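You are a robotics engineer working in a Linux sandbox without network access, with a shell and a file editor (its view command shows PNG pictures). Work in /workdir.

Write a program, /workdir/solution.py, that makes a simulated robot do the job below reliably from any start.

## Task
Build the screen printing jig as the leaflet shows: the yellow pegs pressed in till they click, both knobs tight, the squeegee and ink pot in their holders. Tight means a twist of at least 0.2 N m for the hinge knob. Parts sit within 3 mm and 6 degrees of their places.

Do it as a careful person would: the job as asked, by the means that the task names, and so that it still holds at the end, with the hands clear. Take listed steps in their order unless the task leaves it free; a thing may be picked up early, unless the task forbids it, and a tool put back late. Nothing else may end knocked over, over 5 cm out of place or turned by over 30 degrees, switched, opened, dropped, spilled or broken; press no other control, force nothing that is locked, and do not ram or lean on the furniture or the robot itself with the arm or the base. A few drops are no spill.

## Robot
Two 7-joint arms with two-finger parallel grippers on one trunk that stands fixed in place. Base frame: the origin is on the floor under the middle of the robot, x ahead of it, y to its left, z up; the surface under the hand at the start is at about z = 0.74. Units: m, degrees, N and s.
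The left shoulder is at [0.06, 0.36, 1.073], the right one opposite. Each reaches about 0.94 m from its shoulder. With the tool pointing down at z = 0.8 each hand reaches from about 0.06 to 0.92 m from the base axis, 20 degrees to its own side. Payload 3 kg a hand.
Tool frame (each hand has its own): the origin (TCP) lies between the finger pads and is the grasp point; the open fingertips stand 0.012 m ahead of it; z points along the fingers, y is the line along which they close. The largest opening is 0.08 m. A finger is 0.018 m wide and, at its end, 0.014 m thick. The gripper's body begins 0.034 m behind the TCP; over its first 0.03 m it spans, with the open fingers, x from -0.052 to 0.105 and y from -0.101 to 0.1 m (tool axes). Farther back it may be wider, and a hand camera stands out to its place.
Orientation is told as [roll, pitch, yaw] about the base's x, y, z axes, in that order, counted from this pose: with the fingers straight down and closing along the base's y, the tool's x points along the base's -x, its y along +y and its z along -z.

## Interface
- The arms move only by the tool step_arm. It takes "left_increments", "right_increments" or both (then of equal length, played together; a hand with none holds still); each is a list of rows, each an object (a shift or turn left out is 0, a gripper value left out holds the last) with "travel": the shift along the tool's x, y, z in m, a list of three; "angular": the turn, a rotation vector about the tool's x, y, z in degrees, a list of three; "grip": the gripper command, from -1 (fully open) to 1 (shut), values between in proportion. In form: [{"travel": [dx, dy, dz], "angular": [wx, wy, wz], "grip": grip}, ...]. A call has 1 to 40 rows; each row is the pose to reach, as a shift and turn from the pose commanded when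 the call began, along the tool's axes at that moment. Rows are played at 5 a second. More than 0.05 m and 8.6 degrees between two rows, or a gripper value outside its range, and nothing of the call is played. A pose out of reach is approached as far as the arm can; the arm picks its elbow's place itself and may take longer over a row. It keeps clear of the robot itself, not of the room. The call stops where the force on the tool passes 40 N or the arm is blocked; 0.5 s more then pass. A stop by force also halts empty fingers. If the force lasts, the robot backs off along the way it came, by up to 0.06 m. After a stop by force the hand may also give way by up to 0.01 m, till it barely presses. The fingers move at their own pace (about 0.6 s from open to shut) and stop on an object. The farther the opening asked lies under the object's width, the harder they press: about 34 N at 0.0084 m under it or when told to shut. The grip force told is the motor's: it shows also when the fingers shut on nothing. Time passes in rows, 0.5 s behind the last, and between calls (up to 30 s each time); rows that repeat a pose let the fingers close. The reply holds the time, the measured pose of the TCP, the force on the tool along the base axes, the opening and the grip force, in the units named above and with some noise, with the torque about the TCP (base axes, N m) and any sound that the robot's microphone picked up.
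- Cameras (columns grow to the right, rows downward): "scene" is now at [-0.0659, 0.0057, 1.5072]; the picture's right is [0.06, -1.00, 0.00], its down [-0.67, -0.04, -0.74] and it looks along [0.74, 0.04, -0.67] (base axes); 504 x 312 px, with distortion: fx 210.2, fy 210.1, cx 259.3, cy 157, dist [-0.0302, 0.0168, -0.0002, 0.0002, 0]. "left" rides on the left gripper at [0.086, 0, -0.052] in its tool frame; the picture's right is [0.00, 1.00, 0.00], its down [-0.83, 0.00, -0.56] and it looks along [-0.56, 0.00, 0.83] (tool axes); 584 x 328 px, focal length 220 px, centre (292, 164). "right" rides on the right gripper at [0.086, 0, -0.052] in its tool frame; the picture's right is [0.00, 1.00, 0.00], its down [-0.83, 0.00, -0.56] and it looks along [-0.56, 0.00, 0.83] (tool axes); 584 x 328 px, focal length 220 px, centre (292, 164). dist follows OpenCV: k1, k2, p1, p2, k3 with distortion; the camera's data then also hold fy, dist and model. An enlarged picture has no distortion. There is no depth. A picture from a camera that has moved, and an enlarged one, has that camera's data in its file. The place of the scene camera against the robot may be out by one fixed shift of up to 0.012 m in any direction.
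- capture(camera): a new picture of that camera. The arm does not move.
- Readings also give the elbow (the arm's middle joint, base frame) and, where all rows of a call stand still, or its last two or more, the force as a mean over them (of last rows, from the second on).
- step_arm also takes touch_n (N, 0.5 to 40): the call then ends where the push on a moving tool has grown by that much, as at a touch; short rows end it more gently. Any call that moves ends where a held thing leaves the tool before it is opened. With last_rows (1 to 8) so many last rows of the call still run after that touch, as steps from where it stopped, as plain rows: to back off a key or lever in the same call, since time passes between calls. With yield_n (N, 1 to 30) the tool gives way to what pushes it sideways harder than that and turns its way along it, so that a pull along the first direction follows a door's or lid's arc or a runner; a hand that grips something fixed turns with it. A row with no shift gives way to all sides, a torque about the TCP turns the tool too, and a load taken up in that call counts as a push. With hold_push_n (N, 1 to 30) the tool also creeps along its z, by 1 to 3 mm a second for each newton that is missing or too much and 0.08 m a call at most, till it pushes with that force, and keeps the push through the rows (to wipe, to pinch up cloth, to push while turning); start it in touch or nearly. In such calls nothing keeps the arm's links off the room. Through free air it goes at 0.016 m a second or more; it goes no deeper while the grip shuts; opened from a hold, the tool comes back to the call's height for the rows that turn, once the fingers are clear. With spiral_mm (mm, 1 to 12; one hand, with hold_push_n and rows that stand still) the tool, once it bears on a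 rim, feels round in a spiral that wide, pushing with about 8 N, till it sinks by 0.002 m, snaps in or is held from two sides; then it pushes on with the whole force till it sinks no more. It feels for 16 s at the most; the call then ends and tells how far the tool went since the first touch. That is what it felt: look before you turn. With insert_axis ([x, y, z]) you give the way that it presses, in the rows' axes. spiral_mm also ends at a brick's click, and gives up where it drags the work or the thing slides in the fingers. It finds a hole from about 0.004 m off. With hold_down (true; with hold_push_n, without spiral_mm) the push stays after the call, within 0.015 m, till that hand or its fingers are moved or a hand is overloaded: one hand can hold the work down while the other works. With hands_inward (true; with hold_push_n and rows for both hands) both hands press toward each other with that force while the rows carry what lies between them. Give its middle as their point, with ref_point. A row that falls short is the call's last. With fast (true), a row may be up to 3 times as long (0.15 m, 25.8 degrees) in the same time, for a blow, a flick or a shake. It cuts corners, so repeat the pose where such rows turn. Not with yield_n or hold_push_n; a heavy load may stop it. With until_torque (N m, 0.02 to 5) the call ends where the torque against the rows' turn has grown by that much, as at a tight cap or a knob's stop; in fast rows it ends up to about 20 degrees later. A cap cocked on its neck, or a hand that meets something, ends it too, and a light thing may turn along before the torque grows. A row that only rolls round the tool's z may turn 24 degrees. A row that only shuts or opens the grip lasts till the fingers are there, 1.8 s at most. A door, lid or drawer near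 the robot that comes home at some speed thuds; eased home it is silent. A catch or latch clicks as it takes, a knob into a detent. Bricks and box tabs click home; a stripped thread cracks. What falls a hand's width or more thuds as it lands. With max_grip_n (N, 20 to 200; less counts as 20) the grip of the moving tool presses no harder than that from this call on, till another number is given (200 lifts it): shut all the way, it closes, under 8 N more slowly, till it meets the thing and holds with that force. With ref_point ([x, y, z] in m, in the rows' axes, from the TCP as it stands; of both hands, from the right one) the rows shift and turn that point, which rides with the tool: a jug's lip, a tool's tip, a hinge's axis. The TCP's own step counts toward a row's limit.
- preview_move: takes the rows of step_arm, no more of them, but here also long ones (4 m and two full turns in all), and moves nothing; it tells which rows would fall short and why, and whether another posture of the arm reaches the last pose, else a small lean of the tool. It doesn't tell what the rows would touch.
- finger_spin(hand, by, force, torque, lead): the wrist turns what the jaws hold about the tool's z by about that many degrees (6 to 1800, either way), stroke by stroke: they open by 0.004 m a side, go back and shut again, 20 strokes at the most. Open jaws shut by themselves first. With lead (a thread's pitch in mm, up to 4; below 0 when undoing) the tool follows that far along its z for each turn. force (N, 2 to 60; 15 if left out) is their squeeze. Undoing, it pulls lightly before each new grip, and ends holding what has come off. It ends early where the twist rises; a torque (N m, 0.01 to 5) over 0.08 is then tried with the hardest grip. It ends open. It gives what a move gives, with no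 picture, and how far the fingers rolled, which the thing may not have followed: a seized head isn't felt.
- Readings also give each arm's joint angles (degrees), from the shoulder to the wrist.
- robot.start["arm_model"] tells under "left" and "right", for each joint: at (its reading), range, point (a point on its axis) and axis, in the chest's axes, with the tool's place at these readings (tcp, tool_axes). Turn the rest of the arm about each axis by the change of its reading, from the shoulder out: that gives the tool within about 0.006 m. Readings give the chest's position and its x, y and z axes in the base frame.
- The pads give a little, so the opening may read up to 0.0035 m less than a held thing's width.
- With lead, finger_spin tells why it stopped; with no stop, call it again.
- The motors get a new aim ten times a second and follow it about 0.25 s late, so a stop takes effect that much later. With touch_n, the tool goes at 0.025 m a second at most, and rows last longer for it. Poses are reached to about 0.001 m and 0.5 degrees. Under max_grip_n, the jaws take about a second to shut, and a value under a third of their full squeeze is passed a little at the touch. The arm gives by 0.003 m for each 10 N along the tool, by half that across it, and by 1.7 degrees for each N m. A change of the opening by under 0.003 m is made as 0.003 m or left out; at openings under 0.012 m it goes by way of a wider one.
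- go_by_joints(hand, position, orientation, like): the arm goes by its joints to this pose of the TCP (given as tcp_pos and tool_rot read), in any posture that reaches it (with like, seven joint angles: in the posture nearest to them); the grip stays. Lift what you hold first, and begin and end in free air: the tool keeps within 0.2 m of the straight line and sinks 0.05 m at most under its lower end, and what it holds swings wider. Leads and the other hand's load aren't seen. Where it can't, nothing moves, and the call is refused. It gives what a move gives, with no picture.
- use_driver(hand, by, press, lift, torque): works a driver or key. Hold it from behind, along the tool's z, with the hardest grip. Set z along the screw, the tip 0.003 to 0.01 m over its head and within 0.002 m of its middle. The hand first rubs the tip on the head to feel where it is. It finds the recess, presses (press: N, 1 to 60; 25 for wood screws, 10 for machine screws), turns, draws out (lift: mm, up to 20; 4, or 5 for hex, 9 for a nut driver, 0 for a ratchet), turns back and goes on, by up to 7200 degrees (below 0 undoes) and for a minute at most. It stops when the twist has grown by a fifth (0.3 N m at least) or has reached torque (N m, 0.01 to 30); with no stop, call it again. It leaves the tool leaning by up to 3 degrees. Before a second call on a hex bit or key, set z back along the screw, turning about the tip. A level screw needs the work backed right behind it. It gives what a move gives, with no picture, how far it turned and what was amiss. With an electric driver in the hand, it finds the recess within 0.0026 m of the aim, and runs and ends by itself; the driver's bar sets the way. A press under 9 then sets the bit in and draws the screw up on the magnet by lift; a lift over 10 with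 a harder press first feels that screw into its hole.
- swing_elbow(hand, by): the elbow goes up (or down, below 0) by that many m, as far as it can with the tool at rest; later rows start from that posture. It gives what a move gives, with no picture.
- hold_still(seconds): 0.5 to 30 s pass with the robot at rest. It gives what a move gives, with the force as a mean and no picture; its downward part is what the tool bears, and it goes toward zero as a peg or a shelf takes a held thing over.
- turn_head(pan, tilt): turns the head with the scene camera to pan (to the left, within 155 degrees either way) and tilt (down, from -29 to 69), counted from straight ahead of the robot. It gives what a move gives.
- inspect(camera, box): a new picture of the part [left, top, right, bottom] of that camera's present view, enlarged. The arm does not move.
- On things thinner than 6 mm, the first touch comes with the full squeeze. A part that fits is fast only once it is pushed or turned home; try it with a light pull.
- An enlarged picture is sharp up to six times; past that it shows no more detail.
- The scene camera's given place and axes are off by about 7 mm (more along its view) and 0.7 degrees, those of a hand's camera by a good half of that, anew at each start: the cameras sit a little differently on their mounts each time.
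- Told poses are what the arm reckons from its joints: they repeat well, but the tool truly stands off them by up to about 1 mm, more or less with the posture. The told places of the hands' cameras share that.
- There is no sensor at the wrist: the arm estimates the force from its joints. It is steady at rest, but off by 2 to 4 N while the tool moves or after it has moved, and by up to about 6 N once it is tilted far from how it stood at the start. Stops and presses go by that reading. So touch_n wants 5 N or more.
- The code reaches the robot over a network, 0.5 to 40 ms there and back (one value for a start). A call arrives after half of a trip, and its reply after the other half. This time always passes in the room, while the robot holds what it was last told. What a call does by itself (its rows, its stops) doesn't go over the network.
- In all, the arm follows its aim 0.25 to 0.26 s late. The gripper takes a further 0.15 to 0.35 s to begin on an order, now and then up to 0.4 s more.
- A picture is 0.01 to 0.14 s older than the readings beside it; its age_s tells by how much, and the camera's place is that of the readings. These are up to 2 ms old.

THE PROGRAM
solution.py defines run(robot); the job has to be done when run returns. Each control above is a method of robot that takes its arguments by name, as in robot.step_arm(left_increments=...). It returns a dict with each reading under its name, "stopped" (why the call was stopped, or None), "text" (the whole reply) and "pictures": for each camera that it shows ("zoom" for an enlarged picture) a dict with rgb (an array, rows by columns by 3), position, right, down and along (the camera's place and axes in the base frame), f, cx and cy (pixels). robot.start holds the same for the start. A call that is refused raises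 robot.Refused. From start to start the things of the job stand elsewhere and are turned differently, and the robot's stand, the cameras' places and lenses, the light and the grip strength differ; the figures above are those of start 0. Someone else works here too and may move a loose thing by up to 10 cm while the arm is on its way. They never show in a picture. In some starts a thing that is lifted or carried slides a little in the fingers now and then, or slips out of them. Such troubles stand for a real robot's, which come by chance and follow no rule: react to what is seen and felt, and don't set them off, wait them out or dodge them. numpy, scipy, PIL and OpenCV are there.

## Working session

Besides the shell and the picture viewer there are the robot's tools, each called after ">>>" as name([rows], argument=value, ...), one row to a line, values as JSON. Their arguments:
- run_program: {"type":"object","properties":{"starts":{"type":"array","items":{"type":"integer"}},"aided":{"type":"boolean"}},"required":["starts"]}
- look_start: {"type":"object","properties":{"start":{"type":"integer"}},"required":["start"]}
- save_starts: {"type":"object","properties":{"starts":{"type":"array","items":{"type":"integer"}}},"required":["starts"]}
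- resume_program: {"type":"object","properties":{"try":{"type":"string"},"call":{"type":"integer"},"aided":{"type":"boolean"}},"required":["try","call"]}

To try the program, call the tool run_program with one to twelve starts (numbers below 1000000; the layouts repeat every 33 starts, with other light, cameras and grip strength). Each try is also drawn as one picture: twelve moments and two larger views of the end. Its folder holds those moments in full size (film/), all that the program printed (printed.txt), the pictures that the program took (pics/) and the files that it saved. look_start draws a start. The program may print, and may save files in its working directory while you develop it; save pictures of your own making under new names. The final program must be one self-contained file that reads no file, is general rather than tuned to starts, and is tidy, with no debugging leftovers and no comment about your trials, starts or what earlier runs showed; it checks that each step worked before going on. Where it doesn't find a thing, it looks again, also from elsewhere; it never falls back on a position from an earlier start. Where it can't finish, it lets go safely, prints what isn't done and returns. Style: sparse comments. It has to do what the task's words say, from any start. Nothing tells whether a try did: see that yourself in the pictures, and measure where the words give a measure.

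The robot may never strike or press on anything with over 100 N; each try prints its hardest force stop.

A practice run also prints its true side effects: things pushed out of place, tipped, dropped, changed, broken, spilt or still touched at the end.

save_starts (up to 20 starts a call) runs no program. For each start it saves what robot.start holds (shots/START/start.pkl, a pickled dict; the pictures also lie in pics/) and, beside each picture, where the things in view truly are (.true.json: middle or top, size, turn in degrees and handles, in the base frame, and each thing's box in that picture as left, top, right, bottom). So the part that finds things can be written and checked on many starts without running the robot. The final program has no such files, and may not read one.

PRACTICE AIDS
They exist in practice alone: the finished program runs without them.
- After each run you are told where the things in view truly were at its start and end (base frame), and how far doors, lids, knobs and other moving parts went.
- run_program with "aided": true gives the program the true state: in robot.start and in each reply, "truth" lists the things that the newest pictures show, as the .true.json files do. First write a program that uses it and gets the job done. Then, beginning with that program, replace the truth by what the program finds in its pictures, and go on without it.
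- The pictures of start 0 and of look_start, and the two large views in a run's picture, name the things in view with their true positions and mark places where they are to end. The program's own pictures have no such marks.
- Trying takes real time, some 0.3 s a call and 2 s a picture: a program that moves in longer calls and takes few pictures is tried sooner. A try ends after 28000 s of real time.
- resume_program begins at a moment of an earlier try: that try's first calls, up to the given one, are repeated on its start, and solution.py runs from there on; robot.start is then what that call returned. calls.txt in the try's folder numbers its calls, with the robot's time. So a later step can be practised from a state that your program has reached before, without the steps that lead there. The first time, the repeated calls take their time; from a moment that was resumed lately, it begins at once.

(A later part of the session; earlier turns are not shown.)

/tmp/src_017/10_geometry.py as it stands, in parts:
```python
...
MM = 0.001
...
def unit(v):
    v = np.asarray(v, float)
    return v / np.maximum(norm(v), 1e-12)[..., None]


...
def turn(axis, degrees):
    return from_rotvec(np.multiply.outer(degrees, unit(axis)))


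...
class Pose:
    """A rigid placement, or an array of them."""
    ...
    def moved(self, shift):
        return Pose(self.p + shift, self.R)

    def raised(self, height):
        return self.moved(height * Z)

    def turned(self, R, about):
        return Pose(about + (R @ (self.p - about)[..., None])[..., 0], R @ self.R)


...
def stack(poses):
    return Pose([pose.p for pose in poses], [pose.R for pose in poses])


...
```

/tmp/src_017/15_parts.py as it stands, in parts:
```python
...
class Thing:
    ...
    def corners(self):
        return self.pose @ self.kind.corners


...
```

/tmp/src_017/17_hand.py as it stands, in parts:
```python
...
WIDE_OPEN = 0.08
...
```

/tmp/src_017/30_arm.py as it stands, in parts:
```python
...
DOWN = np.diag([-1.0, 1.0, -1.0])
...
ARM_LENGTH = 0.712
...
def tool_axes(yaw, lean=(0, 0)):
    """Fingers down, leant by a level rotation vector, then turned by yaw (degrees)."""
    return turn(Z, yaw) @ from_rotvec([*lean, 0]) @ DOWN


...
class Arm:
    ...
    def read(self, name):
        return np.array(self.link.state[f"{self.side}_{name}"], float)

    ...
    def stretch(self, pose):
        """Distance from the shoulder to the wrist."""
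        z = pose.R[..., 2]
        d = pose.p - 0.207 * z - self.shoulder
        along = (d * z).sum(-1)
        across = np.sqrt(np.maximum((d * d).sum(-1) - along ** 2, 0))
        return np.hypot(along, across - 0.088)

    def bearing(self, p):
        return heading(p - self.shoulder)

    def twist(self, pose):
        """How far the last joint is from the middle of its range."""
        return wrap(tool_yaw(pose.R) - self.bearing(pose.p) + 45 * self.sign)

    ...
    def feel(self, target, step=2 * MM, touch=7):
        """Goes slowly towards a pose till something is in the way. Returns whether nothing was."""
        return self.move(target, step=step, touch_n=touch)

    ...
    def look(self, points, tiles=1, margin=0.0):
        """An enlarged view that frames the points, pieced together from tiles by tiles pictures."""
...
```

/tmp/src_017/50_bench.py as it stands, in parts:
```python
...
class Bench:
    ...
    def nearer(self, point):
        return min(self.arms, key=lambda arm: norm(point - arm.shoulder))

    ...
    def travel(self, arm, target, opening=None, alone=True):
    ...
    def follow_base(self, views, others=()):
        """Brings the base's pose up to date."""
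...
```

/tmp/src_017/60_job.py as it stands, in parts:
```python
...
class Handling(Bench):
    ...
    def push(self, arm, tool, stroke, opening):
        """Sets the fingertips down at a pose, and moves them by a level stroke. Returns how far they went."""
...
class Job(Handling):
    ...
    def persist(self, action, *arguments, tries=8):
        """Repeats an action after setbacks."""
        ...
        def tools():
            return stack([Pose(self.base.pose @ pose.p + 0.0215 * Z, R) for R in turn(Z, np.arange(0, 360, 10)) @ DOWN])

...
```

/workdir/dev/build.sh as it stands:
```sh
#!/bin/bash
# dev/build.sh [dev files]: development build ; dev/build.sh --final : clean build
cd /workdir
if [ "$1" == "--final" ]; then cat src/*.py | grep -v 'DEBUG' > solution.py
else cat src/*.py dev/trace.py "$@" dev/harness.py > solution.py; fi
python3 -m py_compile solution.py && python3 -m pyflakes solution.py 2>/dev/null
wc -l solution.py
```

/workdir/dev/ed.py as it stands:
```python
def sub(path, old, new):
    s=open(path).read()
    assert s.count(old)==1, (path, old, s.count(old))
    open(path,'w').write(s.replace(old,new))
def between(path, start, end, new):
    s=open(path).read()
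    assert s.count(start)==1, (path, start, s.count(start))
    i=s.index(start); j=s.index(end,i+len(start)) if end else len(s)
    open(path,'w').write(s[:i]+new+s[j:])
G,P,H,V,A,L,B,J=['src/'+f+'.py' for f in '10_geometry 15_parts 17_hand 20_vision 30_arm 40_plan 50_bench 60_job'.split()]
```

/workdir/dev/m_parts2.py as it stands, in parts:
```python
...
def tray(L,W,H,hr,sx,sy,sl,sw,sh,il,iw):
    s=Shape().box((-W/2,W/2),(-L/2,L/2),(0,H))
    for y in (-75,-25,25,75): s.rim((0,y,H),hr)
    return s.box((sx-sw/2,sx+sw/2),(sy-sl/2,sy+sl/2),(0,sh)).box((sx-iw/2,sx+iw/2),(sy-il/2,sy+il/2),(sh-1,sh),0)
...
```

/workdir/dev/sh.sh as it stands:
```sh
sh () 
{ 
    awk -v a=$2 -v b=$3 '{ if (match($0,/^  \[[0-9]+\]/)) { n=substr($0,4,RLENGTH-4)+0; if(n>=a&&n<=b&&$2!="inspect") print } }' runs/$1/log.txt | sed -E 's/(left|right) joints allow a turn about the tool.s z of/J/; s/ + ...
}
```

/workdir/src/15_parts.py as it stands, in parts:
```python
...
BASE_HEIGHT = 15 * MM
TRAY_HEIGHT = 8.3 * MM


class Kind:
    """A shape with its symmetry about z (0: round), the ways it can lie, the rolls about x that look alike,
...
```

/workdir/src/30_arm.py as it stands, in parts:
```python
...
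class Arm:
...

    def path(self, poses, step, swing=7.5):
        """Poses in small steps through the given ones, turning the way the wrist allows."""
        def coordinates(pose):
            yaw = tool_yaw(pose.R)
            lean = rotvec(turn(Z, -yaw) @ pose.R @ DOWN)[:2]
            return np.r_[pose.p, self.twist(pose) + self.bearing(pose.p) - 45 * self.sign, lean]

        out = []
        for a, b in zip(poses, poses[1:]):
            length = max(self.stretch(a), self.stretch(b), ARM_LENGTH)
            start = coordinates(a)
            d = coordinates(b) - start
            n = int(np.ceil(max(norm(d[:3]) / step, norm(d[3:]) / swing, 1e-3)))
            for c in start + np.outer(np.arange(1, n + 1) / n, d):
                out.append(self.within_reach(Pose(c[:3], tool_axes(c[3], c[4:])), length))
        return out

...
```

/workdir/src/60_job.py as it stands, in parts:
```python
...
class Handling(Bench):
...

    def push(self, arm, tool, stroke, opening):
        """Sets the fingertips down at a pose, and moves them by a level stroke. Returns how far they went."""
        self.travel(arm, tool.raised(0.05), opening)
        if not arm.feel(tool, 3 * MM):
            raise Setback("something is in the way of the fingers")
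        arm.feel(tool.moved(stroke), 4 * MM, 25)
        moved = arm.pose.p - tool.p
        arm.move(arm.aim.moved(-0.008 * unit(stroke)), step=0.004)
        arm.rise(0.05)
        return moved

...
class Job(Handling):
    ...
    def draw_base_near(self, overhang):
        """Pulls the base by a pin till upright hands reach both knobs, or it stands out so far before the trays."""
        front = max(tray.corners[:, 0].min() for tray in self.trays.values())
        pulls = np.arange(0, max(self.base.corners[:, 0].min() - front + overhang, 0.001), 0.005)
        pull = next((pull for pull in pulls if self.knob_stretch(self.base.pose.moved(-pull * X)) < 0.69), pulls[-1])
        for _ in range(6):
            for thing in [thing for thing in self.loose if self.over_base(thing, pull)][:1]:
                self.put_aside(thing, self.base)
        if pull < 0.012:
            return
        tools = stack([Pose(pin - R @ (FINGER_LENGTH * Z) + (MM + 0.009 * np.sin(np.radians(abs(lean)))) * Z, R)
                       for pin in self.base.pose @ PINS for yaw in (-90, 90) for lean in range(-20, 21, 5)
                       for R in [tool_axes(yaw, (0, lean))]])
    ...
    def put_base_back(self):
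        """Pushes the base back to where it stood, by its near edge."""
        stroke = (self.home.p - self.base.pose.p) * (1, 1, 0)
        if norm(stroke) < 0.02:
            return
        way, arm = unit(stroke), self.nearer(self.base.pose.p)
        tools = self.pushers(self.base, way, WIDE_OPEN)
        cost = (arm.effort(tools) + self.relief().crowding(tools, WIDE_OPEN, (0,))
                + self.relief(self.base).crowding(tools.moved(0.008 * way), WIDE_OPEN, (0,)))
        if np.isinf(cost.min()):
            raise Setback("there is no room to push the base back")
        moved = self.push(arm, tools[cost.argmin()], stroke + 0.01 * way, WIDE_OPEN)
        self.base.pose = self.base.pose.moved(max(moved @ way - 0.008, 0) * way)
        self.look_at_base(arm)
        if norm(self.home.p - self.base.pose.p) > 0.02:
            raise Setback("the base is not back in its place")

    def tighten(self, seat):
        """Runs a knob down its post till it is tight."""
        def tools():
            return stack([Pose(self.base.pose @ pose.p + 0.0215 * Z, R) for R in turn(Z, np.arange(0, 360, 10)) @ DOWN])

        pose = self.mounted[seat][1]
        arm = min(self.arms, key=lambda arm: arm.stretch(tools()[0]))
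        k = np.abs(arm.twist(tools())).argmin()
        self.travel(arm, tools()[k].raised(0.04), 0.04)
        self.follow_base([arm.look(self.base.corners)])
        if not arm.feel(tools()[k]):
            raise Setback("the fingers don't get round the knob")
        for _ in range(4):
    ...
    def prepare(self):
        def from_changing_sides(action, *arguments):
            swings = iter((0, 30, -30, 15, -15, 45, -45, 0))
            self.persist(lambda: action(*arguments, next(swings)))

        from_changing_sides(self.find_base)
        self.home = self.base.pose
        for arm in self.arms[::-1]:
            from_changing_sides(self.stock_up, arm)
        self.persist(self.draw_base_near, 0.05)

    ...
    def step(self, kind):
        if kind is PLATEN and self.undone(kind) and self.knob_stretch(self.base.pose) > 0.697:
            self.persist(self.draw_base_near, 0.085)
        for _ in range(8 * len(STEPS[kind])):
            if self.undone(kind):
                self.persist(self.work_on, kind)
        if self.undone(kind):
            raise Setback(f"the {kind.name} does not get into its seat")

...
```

```bash
cd /workdir; python3 - <<'E'
exec(open('dev/ed.py').read())
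sub(J,'''    def push(self, arm, tool, stroke, opening):
''','''    def push(self, arm, tool, stroke, opening, force=20):
''')
sub(J,"arm.feel(tool.moved(stroke), 4 * MM, 25)","arm.feel(tool.moved(stroke), 4 * MM, force)")
sub(J,"stroke + 0.01 * way, WIDE_OPEN)","stroke + 0.01 * way, WIDE_OPEN, 35)")
sub(J,'''        """Pulls the base by a pin till upright hands reach both knobs, or it stands out so far before the trays."""
        front = max(tray.corners[:, 0].min() for tray in self.trays.values())
        pulls = np.arange(0, max(self.base.corners[:, 0].min() - front + overhang, 0.001), 0.005)
''','''        """Pulls the base by a pin till upright hands reach both knobs, or it stands out so far over the table's edge."""
        edge = np.median([self.home.p[0] + 0.01, *(tray.pose.p[0] for tray in self.trays.values())]) - TRAY_TO_EDGE
        pulls = np.arange(0, max(self.base.corners[:, 0].min() - edge + overhang, MM), 2 * MM)
''')
sub(J,"self.persist(self.draw_base_near, 0.05)","self.persist(self.draw_base_near, 0)")
sub(J,"self.persist(self.draw_base_near, 0.085)","self.persist(self.draw_base_near, SAFE_OVERHANG)")
sub(P,"TRAY_HEIGHT = 8.3 * MM\n","TRAY_HEIGHT = 8.3 * MM\nTRAY_TO_EDGE = 215 * MM  # from a tray's middle to the table's near edge\nSAFE_OVERHANG = 17 * MM  # the base's feet are then still on the table\n")
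sub(J,'''        def tools():
            return stack([Pose(self.base.pose @ pose.p + 0.0215 * Z, R) for R in turn(Z, np.arange(0, 360, 10)) @ DOWN])

        pose = self.mounted[seat][1]
        arm = min(self.arms, key=lambda arm: arm.stretch(tools()[0]))
        k = np.abs(arm.twist(tools())).argmin()
        self.travel(arm, tools()[k].raised(0.04), 0.04)
        self.follow_base([arm.look(self.base.corners)])
        if not arm.feel(tools()[k]):
''','''        grip = self.mounted[seat][1].p + 0.0215 * Z
        arm = self.nearer(self.base.pose @ grip)
        self.travel(arm, arm.upright_at(self.base.pose @ grip).raised(0.04), 0.04)
        self.follow_base([arm.look(self.base.corners)])
        if not arm.feel(arm.upright_at(self.base.pose @ grip)):
''')
sub(A,'''    def path(self, poses, step, swing=7.5):
''','''    def upright_at(self, point):
        """A tool pose with the wrist in the middle of its range, leant outward only as far as the reach demands."""
        tool = Pose(point, tool_axes(self.bearing(point) - 45 * self.sign))
        poses = [tool.turned(turn(unit(np.cross(point - self.shoulder, Z)), lean), point) for lean in np.arange(0, 6, 0.5)]
        return next((pose for pose in poses if self.stretch(pose) < ARM_LENGTH - 0.008), poses[-1])

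    def path(self, poses, step, swing=7.5):
''')
E
sed -n 1,120p src/10_geometry.py
```

```text
"""Builds the screen printing jig with two arms and their hand cameras."""

from contextlib import suppress
from functools import cached_property, lru_cache, partial
from itertools import islice

import cv2
import numpy as np
from scipy.spatial.transform import Rotation

MM = 0.001
X, Y, Z = np.eye(3)


class Setback(Exception):
    """A step did not work out."""


TROUBLES = Setback, ValueError, IndexError, cv2.error  # the last three come from a fit that has nothing to go on


# ---------------------------------------------------------------- geometry

def norm(v):
    return np.linalg.norm(v, axis=-1)


def unit(v):
    v = np.asarray(v, float)
    return v / np.maximum(norm(v), 1e-12)[..., None]


def from_rotvec(v):
    return Rotation.from_rotvec(v, degrees=True).as_matrix()


def rotvec(R):
    return Rotation.from_matrix(R).as_rotvec(degrees=True)


def turn(axis, degrees):
    return from_rotvec(np.multiply.outer(degrees, unit(axis)))


def angle(a, b):
    return np.degrees(np.arccos(np.clip((unit(a) * unit(b)).sum(-1), -1, 1)))


def heading(v):
    return np.degrees(np.arctan2(v[..., 1], v[..., 0]))


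def wrap(degrees, period=360):
    return (degrees + period / 2) % period - period / 2


def align(a, b):
    """The least rotation that takes direction a to direction b."""
    axis = np.cross(a, b)
    if norm(axis) < 1e-9:
        axis = np.cross(a, X if abs(unit(a)[0]) < 0.9 else Y)
    return turn(axis, angle(a, b))


def circle(radius, count=12):
    return turn(Z, np.arange(count) * 360 / count) @ X * radius


def grid(xs, ys, zs):
    return np.stack(np.meshgrid(xs, ys, zs, indexing="ij"), -1).reshape(-1, 3).astype(float)


def lattice(low, high, pitch):
    """Points from one corner of a box to the other, at most the pitch apart."""
    return grid(*[np.linspace(a, b, int(np.ceil((b - a) / pitch - 1e-6)) + 1) for a, b in zip(low, high)])


def ramp(x, zero, one):
    return np.clip((x - zero) / (one - zero), 0, 1)


def beyond(v, limit):
    """The part of a vector that exceeds a length."""
    return unit(v) * max(norm(v) - limit, 0)


class Pose:
    """A rigid placement, or an array of them."""

    def __init__(self, p=(0, 0, 0), R=np.eye(3)):
        self.p, self.R = np.asarray(p, float), np.asarray(R, float)

    def __matmul__(self, other):
        if isinstance(other, Pose):
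            return Pose(self.p + (self.R @ other.p[..., None])[..., 0], self.R @ other.R)
        return np.asarray(other, float) @ self.R.swapaxes(-1, -2) + (self.p[:, None] if self.p.ndim > 1 else self.p)

    def __getitem__(self, index):
        return Pose(self.p[index], self.R[index])

    def __len__(self):
        return len(self.p)

    def inv(self):
        back = self.R.swapaxes(-1, -2)
        return Pose(-(back @ self.p[..., None])[..., 0], back)

    def moved(self, shift):
        return Pose(self.p + shift, self.R)

    def raised(self, height):
        return self.moved(height * Z)

    def turned(self, R, about):
        return Pose(about + (R @ (self.p - about)[..., None])[..., 0], R @ self.R)


def flat(x, y, z, yaw=0.0):
    return Pose((x, y, z), turn(Z, yaw))
```

```bash
cd /workdir; python3 - <<'E'
exec(open('dev/ed.py').read())
sub(A,"turn(unit(np.cross(point - self.shoulder, Z)), lean)","turn(np.cross(point - self.shoulder, Z), lean)")
E
python3 dev/mock.py 8 4 6 0; cat dev/rp.py; grep -n "" runs/017_start11/ev.txt | sed -n 1,60p | cut -c1-170 | awk -F: '$1>22 && $1<50'
```

```text
8 1033s/300/cpu36/166MB  pull84 peg:R peg:RD7w14 peg:RH4w7 peg:RD9w24 peg:LH4w7 bump:R pull16 plat:R shim:L shim:R bloc:L bloc:R scre:L keep:L keep:R knob:L knob:R ink :L sque:R(push) ['r load hits tray@pick<work_on']
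4 1072s/315/cpu36/186MB  pull84 peg:R peg:RH4w7 peg:RD7w24 peg:RH4w7 bump:R pull16 plat:R5w56 shim:L5w66 shim:R bloc:L bloc:R scre:L keep:L keep:R knob:R knob:R ink :R sque:RD8w72 sque:LH(push) ['r load hits tray@pick<work_on']
6 981s/281/cpu20/186MB  pull74 peg:R peg:RH5w7 peg:RD7w24 peg:RH4w7 bump:R plat:R shim:L shim:R bloc:L bloc:R scre:L keep:L keep:R knob:L knob:R ink :R sque:R(push) ['r load hits tray@pick<work_on']
0 1036s/303/cpu37/186MB  pull66 peg:R peg:RD6w14 peg:RH4w7 peg:RD9w24 peg:RH4w7 bump:R plat:R shim:L shim:R bloc:L bloc:R scre:L keep:L keep:R knob:L knob:R ink :L sque:RH3w72(push) ['r load hits tray@pick<work_on', 'l load hits leaflet@pick<work_on']
"""Offline access to a finished run: job snapshots and the views it took."""
import sys,time,pickle,glob,json,re,os
from PIL import Image
for f in sorted(glob.glob('src/*.py')): exec(compile(open(f).read(),f,'exec'))
np.set_printoptions(precision=2,suppress=True,linewidth=200); cv2.setNumThreads(1)
_ALL={k:v for k,v in globals().items() if isinstance(v,Kind)}; _ALL.update({'T'+k:v for k,v in TRAYS.items()})
_ALL.update({f'S{k.name}{i}':s for k,ss in STEPS.items() for i,s in enumerate(ss)})
def _rich(o,link):
    if o[0]=='@': return link if o[1]=='LINK' else _ALL[o[1]]
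    if o[0]=='#':
        x=object.__new__(globals()[o[1]]); x.__dict__.update({k:_rich(v,link) for k,v in o[2].items()}); return x
    if o[0]=='D': return {_rich(k,link):_rich(v,link) for k,v in o[1]}
    if o[0]=='L': return {'list':list,'tuple':tuple,'set':set}[o[1]](_rich(v,link) for v in o[2])
    return o[1]
class R0:
    start={}
def job(run,n):
    ns=sorted(int(x[:-4]) for x in os.listdir(f'runs/{run}/st')); n=max(x for x in ns if x<=n)
    j=object.__new__(Job); link=Link(R0); d,state=pickle.load(open(f'runs/{run}/st/{n}.pkl','rb')); link.state=state
    j.__dict__.update(_rich(d,link)); return j
def _index(run):
    pics=sorted(glob.glob(f'runs/{run}/pics/*_zoom.json'),key=lambda f:int(os.path.basename(f).split('_')[0])); out={}; st={}; k=0
    for l in open(f'runs/{run}/log.txt'):
        m=re.match(r'  \[(\d+)\] inspect (\w+)',l)
        if m: out[int(m[1])]=(pics[k],m[2],st.get(m[2][0])); k+=1; continue
        m=re.match(r'  \[(\d+)\] t\S+ ([lr]) .*?\[([^\]]*)\] \[([^\]]*)\] F .*? w([\d.]+) g',l)
        if m: st[m[2]]=(np.array(m[3].split(),float)/1000,np.array(m[4].split(),float),float(m[5])/1000)
    return out
def view(run,j,*calls):
    idx=_index(run); tiles=[]
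    for c in calls:
        f,side,(p,rot,w)=idx[c]; d=json.load(open(f)); d['rgb']=np.array(Image.open(f[:-4]+'png').convert('RGB')); tiles.append(d)
    j.link.state.update({side+'_tcp_pos':p,side+'_tool_rot':rot,side+'_grip_width':w})
    return View([tiles] if len(tiles)==1 else [tiles[:2],tiles[2:]],j.arms[side=='left'])
def draw(v,things,s=1.0,others=()):
    im=cv2.resize(v.rgb,None,fx=s,fy=s,interpolation=cv2.INTER_CUBIC)
    for t in things:
        S=Sighting(v,t.kind,t.pose,others)
        for q in v.project(t.pose@S.points): cv2.circle(im,(int((q[0]+.5)*s*16-8),int((q[1]+.5)*s*16-8)),14,(255,0,255),-1,cv2.LINE_AA,4)
        for q in v.project(t.pose@S.spots): cv2.circle(im,(int((q[0]+.5)*s*16-8),int((q[1]+.5)*s*16-8)),24,(255,255,0),-1,cv2.LINE_AA,4)
    return im
def sheet(ims,nc,out='/tmp/m.jpg'):
    h=max(i.shape[0] for i in ims); w=max(i.shape[1] for i in ims)
    M=np.zeros((h*-(-len(ims)//nc),w*nc,3),np.uint8)
    for k,i in enumerate(ims): M[k//nc*h:k//nc*h+i.shape[0],k%nc*w:k%nc*w+i.shape[1]]=i
    Image.fromarray(M).save(out)
def D(x): return f'{x.kind.name}{x.middle*1000} y{heading(x.pose.R[:,0]):.1f} t{angle(x.pose.R[:,2],Z):.1f} s{x.score:.2f} ev{x.evidence:.1f}'
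23:      knob[628.3 -234.5 757.0] y-12.8 t0.1 s0.82
24:      squeegee[876.8 -529.5 749.5] y31.8 t92.6 s0.83 e[0.8 0.5 -0.5]
25:      block[628.7 -347.4 759.6] y-0.1 t1.4 s0.67 e[1.7 0.6 0.6] cpu24
26:73 t122  SNAP draw_base_near 0.050 mem317
27:73 t122  > draw_base_near  0.050
28:75 t151   = follow_base base[732.0 -49.1 772.9] y-0.1 t0.0 s0.78 e[-0.0 0.9 -0.1] 
29:83 t167   = follow_base base[666.1 -50.8 772.9] y0.5 t0.0 s0.88 e[0.1 0.2 -0.1] 
30:83 t167 SNAP work_on peg mem317
31:89 t184 = examine peg[722.4 -334.5 763.0] y-2.7 t0.1 s0.97 e[0.4 0.5 0.0] 
32:89 t184 > pick  peg[722.4 -334.5 763.0] y-2.7 t0.1 s0.97 e[0.4 0.5 0.0] R seat c0.2 w14 tilt0 at[-0 0 23] z[0.0 0.0 -1.0]
33:94 t193  = grip w12.2 peg[722.3 -334.3 763.0] y19.8 t0.3 s0.95 e[0.3 0.7 0.0] 
34:99 t199  = look_in_hand peg[682.2 -13.9 784.9] y23.1 t1.9 s0.71 e[0.2 1.1 -0.1] in [-0.6 0.0 24.0][-0.0 178.3 0.1] 
35:99 t199  = follow_base base[665.7 -50.8 772.9] y0.5 t0.0 s0.82 e[-0.3 0.2 -0.1] 
36:99 t199 = line_up [682.5 -14.2 769.9] yaw23 tilt2 
37:110 t211  = press 31 0.767 True 
38:110 t211 = insert True off[0.4 0.2 -0.3] 
39:114 t214  = follow_base base[666.1 -50.6 772.9] y0.4 t0.0 s0.82 e[0.1 0.4 -0.1] 
40:114 t214 = sits True peg[682.7 -13.9 758.1] y22.9 t0.3 s0.98 e[0.7 1.1 0.1] 
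41:114 t214 SNAP work_on peg mem317
42:120 t227 = examine peg[620.0 -437.8 755.2] y-7.4 t90.0 s0.87 e[0.0 1.2 0.2] 
43:120 t227 > pick  peg[620.0 -437.8 755.2] y-7.4 t90.0 s0.87 e[0.0 1.2 0.2] R set down c7.4 w24 tilt0 at[7 -0 12] z[-1.0 0.0 0.0]
44:125 t239  = grip w23.1 peg[620.0 -438.2 755.2] y-7.0 t90.2 s0.98 e[-0.0 0.8 0.2] 
45:127 t241 > set_down  R seat[-63 36 -9]
46:129 t251  = look_in_hand peg[681.9 -440.6 785.1] y50.4 t89.6 s0.77 e[-0.1 0.4 0.1] in [0.1 12.0 7.0][70.0 69.3 -69.6] 
47:133 t260 SNAP work_on peg mem317
48:137 t268 = examine peg[681.4 -440.0 755.2] y49.9 t90.0 s0.84 e[0.4 1.0 0.2] 
49:137 t268 > pick  peg[681.4 -440.0 755.2] y49.9 t90.0 s0.84 e[0.4 1.0 0.2] R hand over c3.7 w7 tilt0 at[7 0 -3] z[-1.0 0.0 -0.0]
```

```bash
cd /workdir; grep -n "" runs/017_start11/ev.txt | cut -c1-190 | awk -F: '$1>=58 && $1<80'; . dev/sh.sh; sh 017_start11 186 200 200
```

```text
58:161 t310 > recover  
59:167 t323  = follow_base base[666.1 -50.8 772.9] y0.5 t0.0 s0.83 e[0.1 0.2 -0.1] 
60:167 t323 SNAP work_on peg mem317
61:167 t323 > search  peg [603 -15 785]
62:183 t346 = examine peg[581.7 -48.3 761.9] y143.3 t89.9 s0.88 e[0.7 0.7 -0.1] 
63:183 t346 > pick  peg[581.7 -48.3 761.9] y143.3 t89.9 s0.88 e[0.7 0.7 -0.1] L set down c6.4 w14 tilt0 at[7 0 16] z[-1.0 0.0 -0.0]
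64:190 t364  = grip w12.9 peg[581.9 -47.6 761.9] y143.4 t89.6 s0.85 e[0.9 1.4 -0.1] 
65:192 t366 > set_down  L seat[-63 36 -9]
66:195 t376  = look_in_hand peg[762.6 131.3 772.0] y-150.1 t58.1 s0.72 e[8.6 5.3 -13.0] in [-23.5 -0.1 25.6][-0.4 121.8 0.1] 
67:198 t382 SNAP work_on peg mem317
68:204 t391 = examine peg[746.2 122.2 755.1] y-149.8 t89.9 s0.84 e[0.2 2.2 0.1] 
69:204 t391 > pick  peg[746.2 122.2 755.1] y-149.8 t89.9 s0.84 e[0.2 2.2 0.1] L hand over c3.7 w7 tilt0 at[7 0 -3] z[-1.0 0.0 -0.0]
70:210 t402  = grip w5.4 peg[746.1 122.0 755.1] y-149.7 t90.3 s0.65 e[1.1 1.0 0.1] 
71:212 t404 > hand_over  L seat[-63 36 -9]
72:213 t404  = look_in_hand hidden in [-2.4 -0.0 7.0][-127.2 -0.0 127.4] 
73:214 t404  = meeting [672.8 0.0 858.0] yaw-90 tilt45 
74:217 t409  = look_in_hand hidden in [-2.4 -0.0 7.0][-127.2 -0.0 127.4] 
75:220 t414  = look_in_hand hidden in [-2.4 -0.0 7.0][-127.2 -0.0 127.4] 
76:222 t419  = grip w12.9 peg[746.1 122.0 755.1] y-149.7 t90.3 s0.65 
77:230 t432  = look_in_hand peg[603.0 -14.1 786.3] y90.3 t1.8 s0.91 e[-0.0 0.9 -0.7] in [-0.7 -0.0 22.2][-0.0 178.3 -0.0] 
78:230 t432  = follow_base base[665.7 -50.9 772.9] y0.6 t0.0 s0.72 e[-0.3 0.1 -0.1] 
79:230 t432 = line_up [602.3 -15.0 768.1] yaw91 tilt2 
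 [186] t357(3.4) l step_a19 [576.9 -46.9 810.5] [ -0.3 -0.2 -36.7] F [ 1.6 -1.4 0. ] T [0.19 0.23 0.15] w29.9 g0 q19,42,21,101,-21,41,14 
 [188] t359(1.4) l step_a6 {'touch_n': 7} [578.6 -45.3 791.4] [ 0. 0.3 -36.7] F [ 0.5 -0.8 -0.6] T [ 0.1 0.08 -0.04] w29.9 g0 q20,44,20,100,-22,40,14 
 [189] t362(2.2) l step_a13 {'touch_n': 7} [578.7 -45.3 768.6] [ 0. 0.4 -36.7] F [ 0.9 -1.4 0. ] T [0.23 0.03 0. ] w29.9 g0 q20,47,19,99,-22,38,15 
 [190] t364(1.0) l step_a1 [578.7 -45.3 768.6] [ 0. 0.4 -36.7] F [ 0.9 -1.4 0. ] T [0.22 0.03 0. ] w12.9 g40 q20,47,19,99,-22,38,15 
 [191] t365(1.5) l step_a4 [578.8 -45.4 774.2] [ 0. 0.4 -36.7] F [ 0.7 -1.4 -0.4] T [ 0.09 0.06 -0.03] w12.9 g40 q20,46,19,99,-22,39,15 
 [192] t366(1.5) l step_a3 [578.7 -44.8 794.8] [ 0. 0.4 -36.7] F [ 0.3 -1.1 -0.7] T [-0.01 -0.15 -0.01] w12.9 g40 q20,44,20,100,-21,40,14 
 [193] t372(6.1) r go_by_0 [ 460. -520.1 1020. ] [ 0. -0.3 0. ] F [-0.6 1.1 -0.8] T [-0.15 -0.21 -0.09] w79.6 g0 q6,-19,-28,144,-11,52,-14 
 [194] t376(3.9) l step_a14 [751.1 124.7 791.2] [ 0.1 0.1 30.1] F [-1. 1.2 0.1] T [-0.28 -0.01 0.02] w12.9 g40 q15,54,5,79,-6,48,52 
 [196] t379(4.6) l step_a11 {'touch_n': 7} [735.4 115.1 772. ] [ -1.4 -32. 30.6] F [-0.6 -1.6 1.6] T [0.27 0.1 0. ] w12.9 g40 q42,52,-23,97,-30,18,87 stopped in row 11: TOUCH~line
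 [197] t380(1.6) l step_a1 [735.4 115.1 771.9] [ -1.4 -32. 30.6] F [ 0.9 -2. 0.5] T [0.36 0.19 0.14] w23.8 g0 q42,52,-23,97,-30,17,87 
 [198] t382(2.2) l step_a7 [735.4 115.2 811.9] [ -1.4 -31.9 30.6] F [ 0.8 -1.8 0.2] T [-0.11 0.17 0.16] w23.8 g0 q42,47,-23,99,-29,20,85 
 [199] t385(2.1) r go_by_0 [ 460. -520.1 1020. ] [ 0.1 -0.3 0. ] F [0.5 0.3 0.7] T [-0.13 -0.04 -0.03] w79.6 g0 q6,-19,-28,144,-11,52,-14 
 [200] t386(1.5) l step_a6 [762. 131.2 872.7] [ 0. 0.8 31.4] F [ 1. 0.6 -0.1] T [-0.07 -0.06 0.13] w79.9 g0 q15,47,4,77,-3,56,51 
```

```bash
cd /workdir; dev/build.sh; rm -rf /tmp/src_018; cp -r src /tmp/src_018; df -h /workdir | tail -1; du -sh runs
```

```text
2452 solution.py
/dev/vda        252G  3.6G   78G   5% /
2.0G	runs
```

>>> run_program(starts=[41,14,15,16,17,18,19])

```text
start 41: the program ran to its end; ended at 1446 s after 626 calls; force stops 0; side effects: none; picture: runs/018_start41/film.png
truly, at the start (base frame, m): printing jig base middle [0.782, -0.1, 0.771], turned -90.0 degrees; screen bumper middle [0.746, -0.432, 0.761], turned -173.0 degrees; tag platen middle [0.867, -0.443, 0.755], turned 62.0 degrees; hinge shim middle [0.685, 0.319, 0.76], turned -91.0 degrees; hinge block middle [0.684, 0.266, 0.759], turned -91.0 degrees; keeper plate middle [0.683, 0.213, 0.759], turned -91.0 degrees; hinge shim middle [0.728, -0.533, 0.752], turned 30.0 degrees; hinge block middle [0.817, -0.544, 0.758], turned -28.0 degrees; keeper plate middle [0.727, -0.263, 0.751], turned -12.0 degrees; tag screen middle [0.856, 0.2, 0.756], turned -91.0 degrees; tag squeegee middle [0.874, -0.265, 0.775], turned -179.0 degrees; sealed ink pot middle [0.713, 0.094, 0.77], turned 13.0 degrees; register peg middle [0.799, -0.29, 0.755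], turned -90.0 degrees; register peg middle [0.729, -0.372, 0.755], turned -121.0 degrees; register peg middle [0.772, -0.385, 0.763], turned -90.0 degrees; hinge knob middle [0.719, 0.163, 0.757], turned 93.0 degrees
truly, at the end (base frame, m): printing jig base middle [0.778, -0.097, 0.771], turned -88.0 degrees; screen bumper middle [0.67, -0.1, 0.759], turned -167.0 degrees; tag platen middle [0.755, -0.097, 0.762], turned 92.0 degrees; hinge shim middle [0.85, -0.009, 0.759], turned -88.0 degrees; hinge block middle [0.85, -0.009, 0.774], turned -88.0 degrees; keeper plate middle [0.849, -0.01, 0.788], turned 93.0 degrees; hinge shim middle [0.855, -0.18, 0.759], turned -88.0 degrees; hinge block middle [0.855, -0.18, 0.774], turned 92.0 degrees; keeper plate middle [0.855, -0.18, 0.788], turned -89.0 degrees; tag screen middle [0.76, -0.098, 0.78], turned -88.0 degrees; tag squeegee middle [0.882, -0.094, 0.784], turned -88.0 degrees; sealed ink pot middle [0.7, -0.19, 0.777], turned -17.0 degrees; register peg middle [0.689, -0.1, 0.758], turned 29.0 degrees; register peg middle [0.714, -0.062, 0.759], turned -166.0 degrees; register peg middle [0.794, -0.06, 0.759], turned -84.0 degrees; hinge knob middle [0.872, -0.009, 0.8], turned 154.0 degrees
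The jig is built.

start 14: the program ran to its end; ended at 1443 s after 621 calls; force stops 0; side effects: none; picture: runs/018_start14/film.png
truly, at the start (base frame, m): printing jig base middle [0.732, -0.1, 0.771], turned -90.0 degrees; screen bumper middle [0.712, -0.461, 0.761], turned -124.0 degrees; tag platen middle [0.845, -0.513, 0.755], turned -124.0 degrees; hinge shim middle [0.641, 0.31, 0.759], turned 89.0 degrees; hinge block middle [0.623, 0.25, 0.759], turned -90.0 degrees; keeper plate middle [0.623, 0.197, 0.759], turned -90.0 degrees; hinge shim middle [0.693, -0.526, 0.752], turned 7.0 degrees; hinge block middle [0.627, -0.398, 0.759], turned -90.0 degrees; keeper plate middle [0.63, -0.488, 0.751], turned -157.0 degrees; tag screen middle [0.838, 0.241, 0.756], turned -3.0 degrees; tag squeegee middle [0.866, -0.33, 0.775], turned 92.0 degrees; sealed ink pot middle [0.717, 0.094, 0.77], turned -126.0 degrees; register peg middle [0.695, -0.26, 0.755], turned -2.0 degrees; register peg middle [0.697, -0.334, 0.755], turned -156.0 degrees; register peg middle [0.722, -0.385, 0.763], turned -90.0 degrees; hinge knob middle [0.699, 0.2, 0.757], turned 85.0 degrees
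truly, at the end (base frame, m): printing jig base middle [0.657, -0.101, 0.771], turned -90.0 degrees; screen bumper middle [0.549, -0.101, 0.759], turned -172.0 degrees; hinge shim middle [0.731, -0.015, 0.759], turned -89.0 degrees; hinge block middle [0.732, -0.015, 0.774], turned -89.0 degrees; keeper plate middle [0.732, -0.015, 0.788], turned -89.0 degrees; hinge shim middle [0.732, -0.185, 0.759], turned -89.0 degrees; hinge block middle [0.733, -0.185, 0.774], turned -89.0 degrees; keeper plate middle [0.732, -0.185, 0.788], turned -89.0 degrees; tag screen middle [0.641, -0.101, 0.78], turned -89.0 degrees; tag squeegee middle [0.866, -0.33, 0.775], turned 92.0 degrees; sealed ink pot middle [0.578, -0.192, 0.777], turned -140.0 degrees; register peg middle [0.594, -0.065, 0.758], turned -69.0 degrees; register peg middle [0.569, -0.102, 0.758], turned 84.0 degrees; hinge knob middle [0.753, -0.015, 0.8], turned 58.0 degrees; hinge knob middle [0.755, -0.185, 0.8], turned -125.0 degrees; small yellow t-shirt middle [0.696, 0.508, 0.775], its own corners (two of the hem, then the upper outer ends) [[0.619, 0.501, 0.745], [0.691, 0.511, 0.745], [0.747, 0.407, 0.745], [0.642, 0.583, 0.745]], the middle of its top edge [0.781, 0.484, 0.749], 21% lying open
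Setback: the squeegee is not where it was.
Setback: the squeegee is not where it was.
Setback: the squeegee is not where it was.
Setback: the squeegee is not where it was.
Setback: the squeegee is not where it was.
Setback: the squeegee is not where it was.
Setback: the squeegee is not where it was.
Setback: the fingers did not get the squeegee.
Stopped: the fingers did not get the squeegee.
Not done: 1 squeegee.

start 15: the program ran to its end; ended at 1504 s after 683 calls; force stops 0; side effects: none; picture: runs/018_start15/film.png
truly, at the start (base frame, m): printing jig base middle [0.732, 0.05, 0.771], turned -90.0 degrees; screen bumper middle [0.722, -0.285, 0.764], turned -90.0 degrees; tag platen middle [0.84, -0.283, 0.755], turned -114.0 degrees; hinge shim middle [0.631, 0.384, 0.756], turned 20.0 degrees; hinge block middle [0.677, 0.271, 0.759], turned 82.0 degrees; keeper plate middle [0.774, 0.21, 0.751], turned -83.0 degrees; hinge shim middle [0.628, -0.35, 0.752], turned 79.0 degrees; hinge block middle [0.627, -0.248, 0.759], turned -90.0 degrees; keeper plate middle [0.627, -0.195, 0.759], turned -90.0 degrees; tag screen middle [0.826, 0.338, 0.756], turned -88.0 degrees; tag squeegee middle [0.871, -0.163, 0.775], turned 174.0 degrees; sealed ink pot middle [0.641, 0.214, 0.77], turned 32.0 degrees; register peg middle [0.748, -0.388, 0.755], turned -171.0 degrees; register peg middle [0.682, -0.225, 0.755], turned 6.0 degrees; register peg middle [0.755, -0.255, 0.755], turned 94.0 degrees; hinge knob middle [0.685, 0.338, 0.757], turned 75.0 degrees
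truly, at the end (base frame, m): printing jig base middle [0.725, 0.04, 0.771], turned -94.0 degrees; screen bumper middle [0.617, 0.049, 0.759], turned -143.0 degrees; tag platen middle [0.702, 0.042, 0.762], turned -94.0 degrees; hinge shim middle [0.807, 0.119, 0.759], turned -95.0 degrees; hinge block middle [0.806, 0.119, 0.774], turned 85.0 degrees; keeper plate middle [0.806, 0.119, 0.788], turned -94.0 degrees; hinge shim middle [0.793, -0.051, 0.759], turned 86.0 degrees; hinge block middle [0.793, -0.051, 0.774], turned -95.0 degrees; keeper plate middle [0.792, -0.051, 0.788], turned -94.0 degrees; tag screen middle [0.709, 0.041, 0.78], turned -95.0 degrees; tag squeegee middle [0.829, 0.033, 0.784], turned -95.0 degrees; sealed ink pot middle [0.637, -0.044, 0.777], turned 2.0 degrees; register peg middle [0.744, 0.075, 0.758], turned -107.0 degrees; register peg middle [0.636, 0.047, 0.759], turned -53.0 degrees; register peg middle [0.665, 0.081, 0.758], turned -155.0 degrees; hinge knob middle [0.828, 0.117, 0.8], turned 51.0 degrees
Setback: the squeegee is not home in its seat.
The jig is built.

start 16: the program ran to its end; ended at 1451 s after 661 calls; force stops 0; side effects: none; picture: runs/018_start16/film.png
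truly, at the start (base frame, m): printing jig base middle [0.782, -0.1, 0.771], turned -90.0 degrees; screen bumper middle [0.749, -0.427, 0.761], turned -61.0 degrees; tag platen middle [0.868, -0.433, 0.755], turned -111.0 degrees; hinge shim middle [0.677, 0.31, 0.76], turned -90.0 degrees; hinge block middle [0.677, 0.257, 0.759], turned -90.0 degrees; keeper plate middle [0.677, 0.204, 0.759], turned -90.0 degrees; hinge shim middle [0.687, -0.529, 0.752], turned 55.0 degrees; hinge block middle [0.677, -0.398, 0.759], turned -90.0 degrees; keeper plate middle [0.677, -0.345, 0.759], turned -90.0 degrees; tag screen middle [0.892, 0.227, 0.756], turned -88.0 degrees; tag squeegee middle [0.862, -0.335, 0.777], turned -90.0 degrees; sealed ink pot middle [0.684, 0.069, 0.77], turned -51.0 degrees; register peg middle [0.776, -0.522, 0.755], turned 164.0 degrees; register peg middle [0.707, -0.418, 0.755], turned 78.0 degrees; register peg middle [0.751, -0.469, 0.755], turned -116.0 degrees; hinge knob middle [0.714, 0.158, 0.757], turned 64.0 degrees
truly, at the end (base frame, m): printing jig base middle [0.777, -0.1, 0.771], turned -89.0 degrees; screen bumper middle [0.67, -0.102, 0.759], turned -102.0 degrees; tag platen middle [0.755, -0.1, 0.762], turned -89.0 degrees; hinge shim middle [0.851, -0.013, 0.759], turned -89.0 degrees; hinge block middle [0.85, -0.012, 0.774], turned -89.0 degrees; keeper plate middle [0.851, -0.013, 0.788], turned -89.0 degrees; hinge shim middle [0.855, -0.183, 0.759], turned 91.0 degrees; hinge block middle [0.854, -0.183, 0.774], turned -89.0 degrees; keeper plate middle [0.854, -0.183, 0.788], turned -89.0 degrees; tag screen middle [0.761, -0.099, 0.78], turned -89.0 degrees; tag squeegee middle [0.882, -0.096, 0.784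], turned -89.0 degrees; sealed ink pot middle [0.699, -0.192, 0.777], turned -44.0 degrees; hinge knob middle [0.872, -0.012, 0.8], turned 67.0 degrees; hinge knob middle [0.876, -0.182, 0.8], turned -67.0 degrees; small yellow t-shirt middle [0.747, 0.508, 0.775], its own corners (two of the hem, then the upper outer ends) [[0.669, 0.501, 0.745], [0.741, 0.511, 0.745], [0.798, 0.407, 0.745], [0.693, 0.583, 0.745]], the middle of its top edge [0.832, 0.483, 0.749], 21% lying open
Setback: the block is not where it was.
Setback: the squeegee is not where it was.
The jig is built.

start 17: the program ran to its end; ended at 1732 s after 770 calls; force stops 0; side effects: none; picture: runs/018_start17/film.png
truly, at the start (base frame, m): printing jig base middle [0.732, -0.15, 0.771], turned -90.0 degrees; screen bumper middle [0.696, -0.522, 0.761], turned 2.0 degrees; tag platen middle [0.875, -0.482, 0.755], turned -130.0 degrees; hinge shim middle [0.633, 0.261, 0.76], turned -90.0 degrees; hinge block middle [0.719, 0.278, 0.759], turned -108.0 degrees; keeper plate middle [0.633, 0.155, 0.759], turned -90.0 degrees; hinge shim middle [0.767, -0.327, 0.752], turned -131.0 degrees; hinge block middle [0.627, -0.448, 0.759], turned -90.0 degrees; keeper plate middle [0.627, -0.395, 0.759], turned -90.0 degrees; tag screen middle [0.81, 0.107, 0.756], turned -73.0 degrees; tag squeegee middle [0.777, -0.445, 0.775], turned -114.0 degrees; sealed ink pot middle [0.646, 0.012, 0.77], turned 48.0 degrees; register peg middle [0.637, -0.57, 0.755], turned -22.0 degrees; register peg middle [0.735, -0.521, 0.755], turned -170.0 degrees; register peg middle [0.693, -0.479, 0.755], turned -36.0 degrees; hinge knob middle [0.633, 0.096, 0.757], turned -90.0 degrees
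truly, at the end (base frame, m): printing jig base middle [0.727, -0.148, 0.771], turned -89.0 degrees; screen bumper middle [0.619, -0.151, 0.759], turned -21.0 degrees; tag platen middle [0.704, -0.149, 0.762], turned -89.0 degrees; hinge shim middle [0.8, -0.061, 0.759], turned -89.0 degrees; hinge block middle [0.799, -0.061, 0.774], turned 92.0 degrees; keeper plate middle [0.799, -0.061, 0.788], turned 91.0 degrees; hinge shim middle [0.804, -0.23, 0.759], turned 91.0 degrees; hinge block middle [0.804, -0.231, 0.774], turned -88.0 degrees; keeper plate middle [0.804, -0.231, 0.788], turned -89.0 degrees; tag screen middle [0.709, -0.149, 0.78], turned -88.0 degrees; tag squeegee middle [0.831, -0.146, 0.784], turned -89.0 degrees; sealed ink pot middle [0.648, -0.241, 0.777], turned 70.0 degrees; hinge knob middle [0.822, -0.06, 0.8], turned -94.0 degrees; hinge knob middle [0.826, -0.23, 0.8], turned 84.0 degrees; small yellow t-shirt middle [0.696, 0.458, 0.775], its own corners (two of the hem, then the upper outer ends) [[0.619, 0.451, 0.745], [0.691, 0.461, 0.745], [0.747, 0.357, 0.745], [0.642, 0.533, 0.745]], the middle of its top edge [0.781, 0.434, 0.749], 21% lying open; jig fittings board middle [0.742, -0.445, 0.755], turned -90.0 degrees
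Setback: the knob is not tight.
Setback: the squeegee is not home in its seat.
Setback: the squeegee is not home in its seat.
Setback: the squeegee is not home in its seat.
Setback: the base is not where it was.
The jig is built.

start 18: the program ran to its end; ended at 1421 s after 638 calls; force stops 0; side effects: none; picture: runs/018_start18/film.png
truly, at the start (base frame, m): printing jig base middle [0.782, -0.05, 0.771], turned -90.0 degrees; screen bumper middle [0.788, -0.416, 0.761], turned -169.0 degrees; tag platen middle [0.88, -0.425, 0.755], turned 146.0 degrees; hinge shim middle [0.69, 0.374, 0.756], turned 128.0 degrees; hinge block middle [0.687, 0.306, 0.759], turned -90.0 degrees; keeper plate middle [0.687, 0.253, 0.759], turned -90.0 degrees; hinge shim middle [0.671, -0.493, 0.751], turned 159.0 degrees; hinge block middle [0.677, -0.348, 0.759], turned -90.0 degrees; keeper plate middle [0.677, -0.295, 0.759], turned -90.0 degrees; tag screen middle [0.86, 0.243, 0.756], turned -90.0 degrees; tag squeegee middle [0.915, -0.277, 0.775], turned -159.0 degrees; sealed ink pot middle [0.81, 0.111, 0.77], turned -106.0 degrees; register peg middle [0.746, -0.211, 0.755], turned 158.0 degrees; register peg middle [0.733, -0.467, 0.755], turned 120.0 degrees; register peg middle [0.816, -0.312, 0.755], turned -38.0 degrees; hinge knob middle [0.724, 0.16, 0.757], turned 23.0 degrees
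truly, at the end (base frame, m): printing jig base middle [0.775, -0.045, 0.771], turned -88.0 degrees; screen bumper middle [0.667, -0.049, 0.759], turned 103.0 degrees; tag platen middle [0.752, -0.046, 0.762], turned 92.0 degrees; hinge shim middle [0.847, 0.042, 0.759], turned 92.0 degrees; hinge block middle [0.846, 0.043, 0.774], turned -88.0 degrees; keeper plate middle [0.846, 0.043, 0.788], turned -88.0 degrees; hinge shim middle [0.853, -0.127, 0.759], turned 92.0 degrees; hinge block middle [0.854, -0.127, 0.774], turned -88.0 degrees; keeper plate middle [0.853, -0.127, 0.788], turned -88.0 degrees; tag screen middle [0.759, -0.045, 0.78], turned -88.0 degrees; tag squeegee middle [0.879, -0.04, 0.784], turned -88.0 degrees; sealed ink pot middle [0.698, -0.139, 0.777], turned -132.0 degrees; register peg middle [0.71, -0.012, 0.758], turned 105.0 degrees; register peg middle [0.686, -0.049, 0.758], turned 29.0 degrees; hinge knob middle [0.868, 0.043, 0.8], turned 34.0 degrees; hinge knob middle [0.875, -0.126, 0.8], turned -95.0 degrees
The jig is built.

start 19: the program ran to its end; ended at 1464 s after 651 calls; force stops 0; side effects: none; picture: runs/018_start19/film.png
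truly, at the start (base frame, m): printing jig base middle [0.732, -0.05, 0.771], turned -90.0 degrees; screen bumper middle [0.74, -0.399, 0.763], turned 57.0 degrees; tag platen middle [0.877, -0.466, 0.755], turned 39.0 degrees; hinge shim middle [0.627, 0.36, 0.76], turned -90.0 degrees; hinge block middle [0.631, 0.2, 0.759], turned 55.0 degrees; keeper plate middle [0.627, 0.254, 0.759], turned -90.0 degrees; hinge shim middle [0.638, -0.445, 0.752], turned -65.0 degrees; hinge block middle [0.651, -0.36, 0.759], turned -144.0 degrees; keeper plate middle [0.621, -0.27, 0.755], turned 98.0 degrees; tag screen middle [0.86, 0.283, 0.756], turned -85.0 degrees; tag squeegee middle [0.858, -0.313, 0.775], turned -63.0 degrees; sealed ink pot middle [0.639, 0.126, 0.77], turned 89.0 degrees; register peg middle [0.679, -0.239, 0.755], turned -30.0 degrees; register peg middle [0.769, -0.262, 0.755], turned 49.0 degrees; register peg middle [0.772, -0.333, 0.755], turned -156.0 degrees; hinge knob middle [0.774, 0.111, 0.757], turned 53.0 degrees
truly, at the end (base frame, m): printing jig base middle [0.727, -0.047, 0.771], turned -88.0 degrees; screen bumper middle [0.619, -0.05, 0.759], turned -115.0 degrees; tag platen middle [0.704, -0.048, 0.762], turned 92.0 degrees; hinge shim middle [0.799, 0.04, 0.759], turned -89.0 degrees; hinge block middle [0.799, 0.04, 0.774], turned 92.0 degrees; keeper plate middle [0.799, 0.04, 0.788], turned -88.0 degrees; hinge shim middle [0.805, -0.129, 0.759], turned -88.0 degrees; hinge block middle [0.805, -0.129, 0.774], turned -88.0 degrees; keeper plate middle [0.805, -0.13, 0.788], turned 92.0 degrees; tag screen middle [0.71, -0.047, 0.78], turned -88.0 degrees; tag squeegee middle [0.832, -0.044, 0.784], turned -88.0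 degrees; sealed ink pot middle [0.649, -0.141, 0.777], turned 73.0 degrees; register peg middle [0.743, -0.01, 0.759], turned -69.0 degrees; register peg middle [0.639, -0.05, 0.758], turned -108.0 degrees; register peg middle [0.663, -0.013, 0.759], turned 118.0 degrees; hinge knob middle [0.821, 0.041, 0.8], turned 44.0 degrees
Setback: the peg slipped out.
The jig is built.
```

```bash
cd /workdir; grep -n "squeegee" runs/018_start14/ev.txt | cut -c1-200 | head -50
```

```text
24:      squeegee[866.0 -328.9 774.9] y91.4 t0.3 s0.61
212:535 t1281 SNAP work_on squeegee mem317
213:540 t1294 = examine squeegee[860.1 -333.2 792.8] y95.2 t10.3 s0.49 
214:540 t1294 > pick  squeegee[860.1 -333.2 792.8] y95.2 t10.3 s0.49 R seat c1.1 w72 tilt15 at[0 -0 36] z[0.0 0.1 -1.0]
215:542 t1298 ! pick the squeegee is not where it was squeegee[861.8 -333.0 792.8] y-81.5 t9.9 s0.10
218:546 t1304 SNAP work_on squeegee mem317
219:550 t1310 = examine squeegee[808.7 -324.9 781.5] y89.6 t5.4 s0.66 
220:550 t1310 > pick  squeegee[808.7 -324.9 781.5] y89.6 t5.4 s0.66 R seat c0.1 w18 tilt5 at[-0 0 41] z[0.0 0.0 -1.0]
221:552 t1317 ! pick the squeegee is not where it was squeegee[808.8 -324.6 781.4] y-88.8 t5.5 s0.20
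224:556 t1323 SNAP work_on squeegee mem317
225:560 t1329 = examine squeegee[811.8 -341.3 772.0] y90.4 t19.5 s0.66 
226:560 t1329 > pick  squeegee[811.8 -341.3 772.0] y90.4 t19.5 s0.66 R seat c1.0 w18 tilt20 at[-0 0 47] z[0.0 0.0 -1.0]
227:562 t1335 ! pick the squeegee is not where it was squeegee[811.7 -341.3 771.9] y90.1 t19.3 s0.34
230:566 t1341 SNAP work_on squeegee mem317
231:570 t1347 = examine squeegee[812.0 -340.9 771.1] y91.3 t20.4 s0.62 
232:570 t1347 > pick  squeegee[812.0 -340.9 771.1] y91.3 t20.4 s0.62 R seat c1.0 w18 tilt20 at[-0 0 47] z[0.0 0.0 -1.0]
233:572 t1354 ! pick the squeegee is not where it was squeegee[811.8 -341.8 771.0] y-89.1 t20.4 s0.35
236:576 t1359 SNAP work_on squeegee mem317
237:580 t1366 = examine squeegee[812.2 -327.7 771.6] y89.2 t20.0 s0.71 
238:580 t1366 > pick  squeegee[812.2 -327.7 771.6] y89.2 t20.0 s0.71 R seat c1.0 w18 tilt20 at[-0 0 47] z[0.0 0.0 -1.0]
239:582 t1371 ! pick the squeegee is not where it was squeegee[811.6 -327.9 771.6] y88.6 t19.6 s0.23
242:586 t1377 SNAP work_on squeegee mem317
243:590 t1383 = examine squeegee[812.5 -327.1 770.1] y89.6 t19.7 s0.64 
244:590 t1383 > pick  squeegee[812.5 -327.1 770.1] y89.6 t19.7 s0.64 R seat c1.0 w18 tilt20 at[-0 0 47] z[0.0 0.0 -1.0]
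245:592 t1389 ! pick the squeegee is not where it was squeegee[812.1 -327.0 770.1] y89.5 t19.4 s0.20
248:596 t1395 SNAP work_on squeegee mem317
249:600 t1401 = examine squeegee[813.4 -327.7 768.3] y89.6 t20.5 s0.64 
250:600 t1401 > pick  squeegee[813.4 -327.7 768.3] y89.6 t20.5 s0.64 R seat c1.1 w18 tilt21 at[-0 0 49] z[0.0 0.0 -1.0]
251:602 t1407 ! pick the squeegee is not where it was squeegee[812.7 -327.6 768.2] y-90.6 t20.3 s0.21
254:606 t1413 SNAP work_on squeegee mem317
255:610 t1419 = examine squeegee[815.4 -331.4 762.4] y88.7 t22.8 s0.78 
256:610 t1419 > pick  squeegee[815.4 -331.4 762.4] y88.7 t22.8 s0.78 R seat c1.5 w18 tilt22 at[-5 0 54] z[0.1 0.0 -1.0]
257:615 t1431  ! grip the fingers did not get the squeegee squeegee[814.9 -332.3 762.1] y88.2 t23.0 s0.55
```

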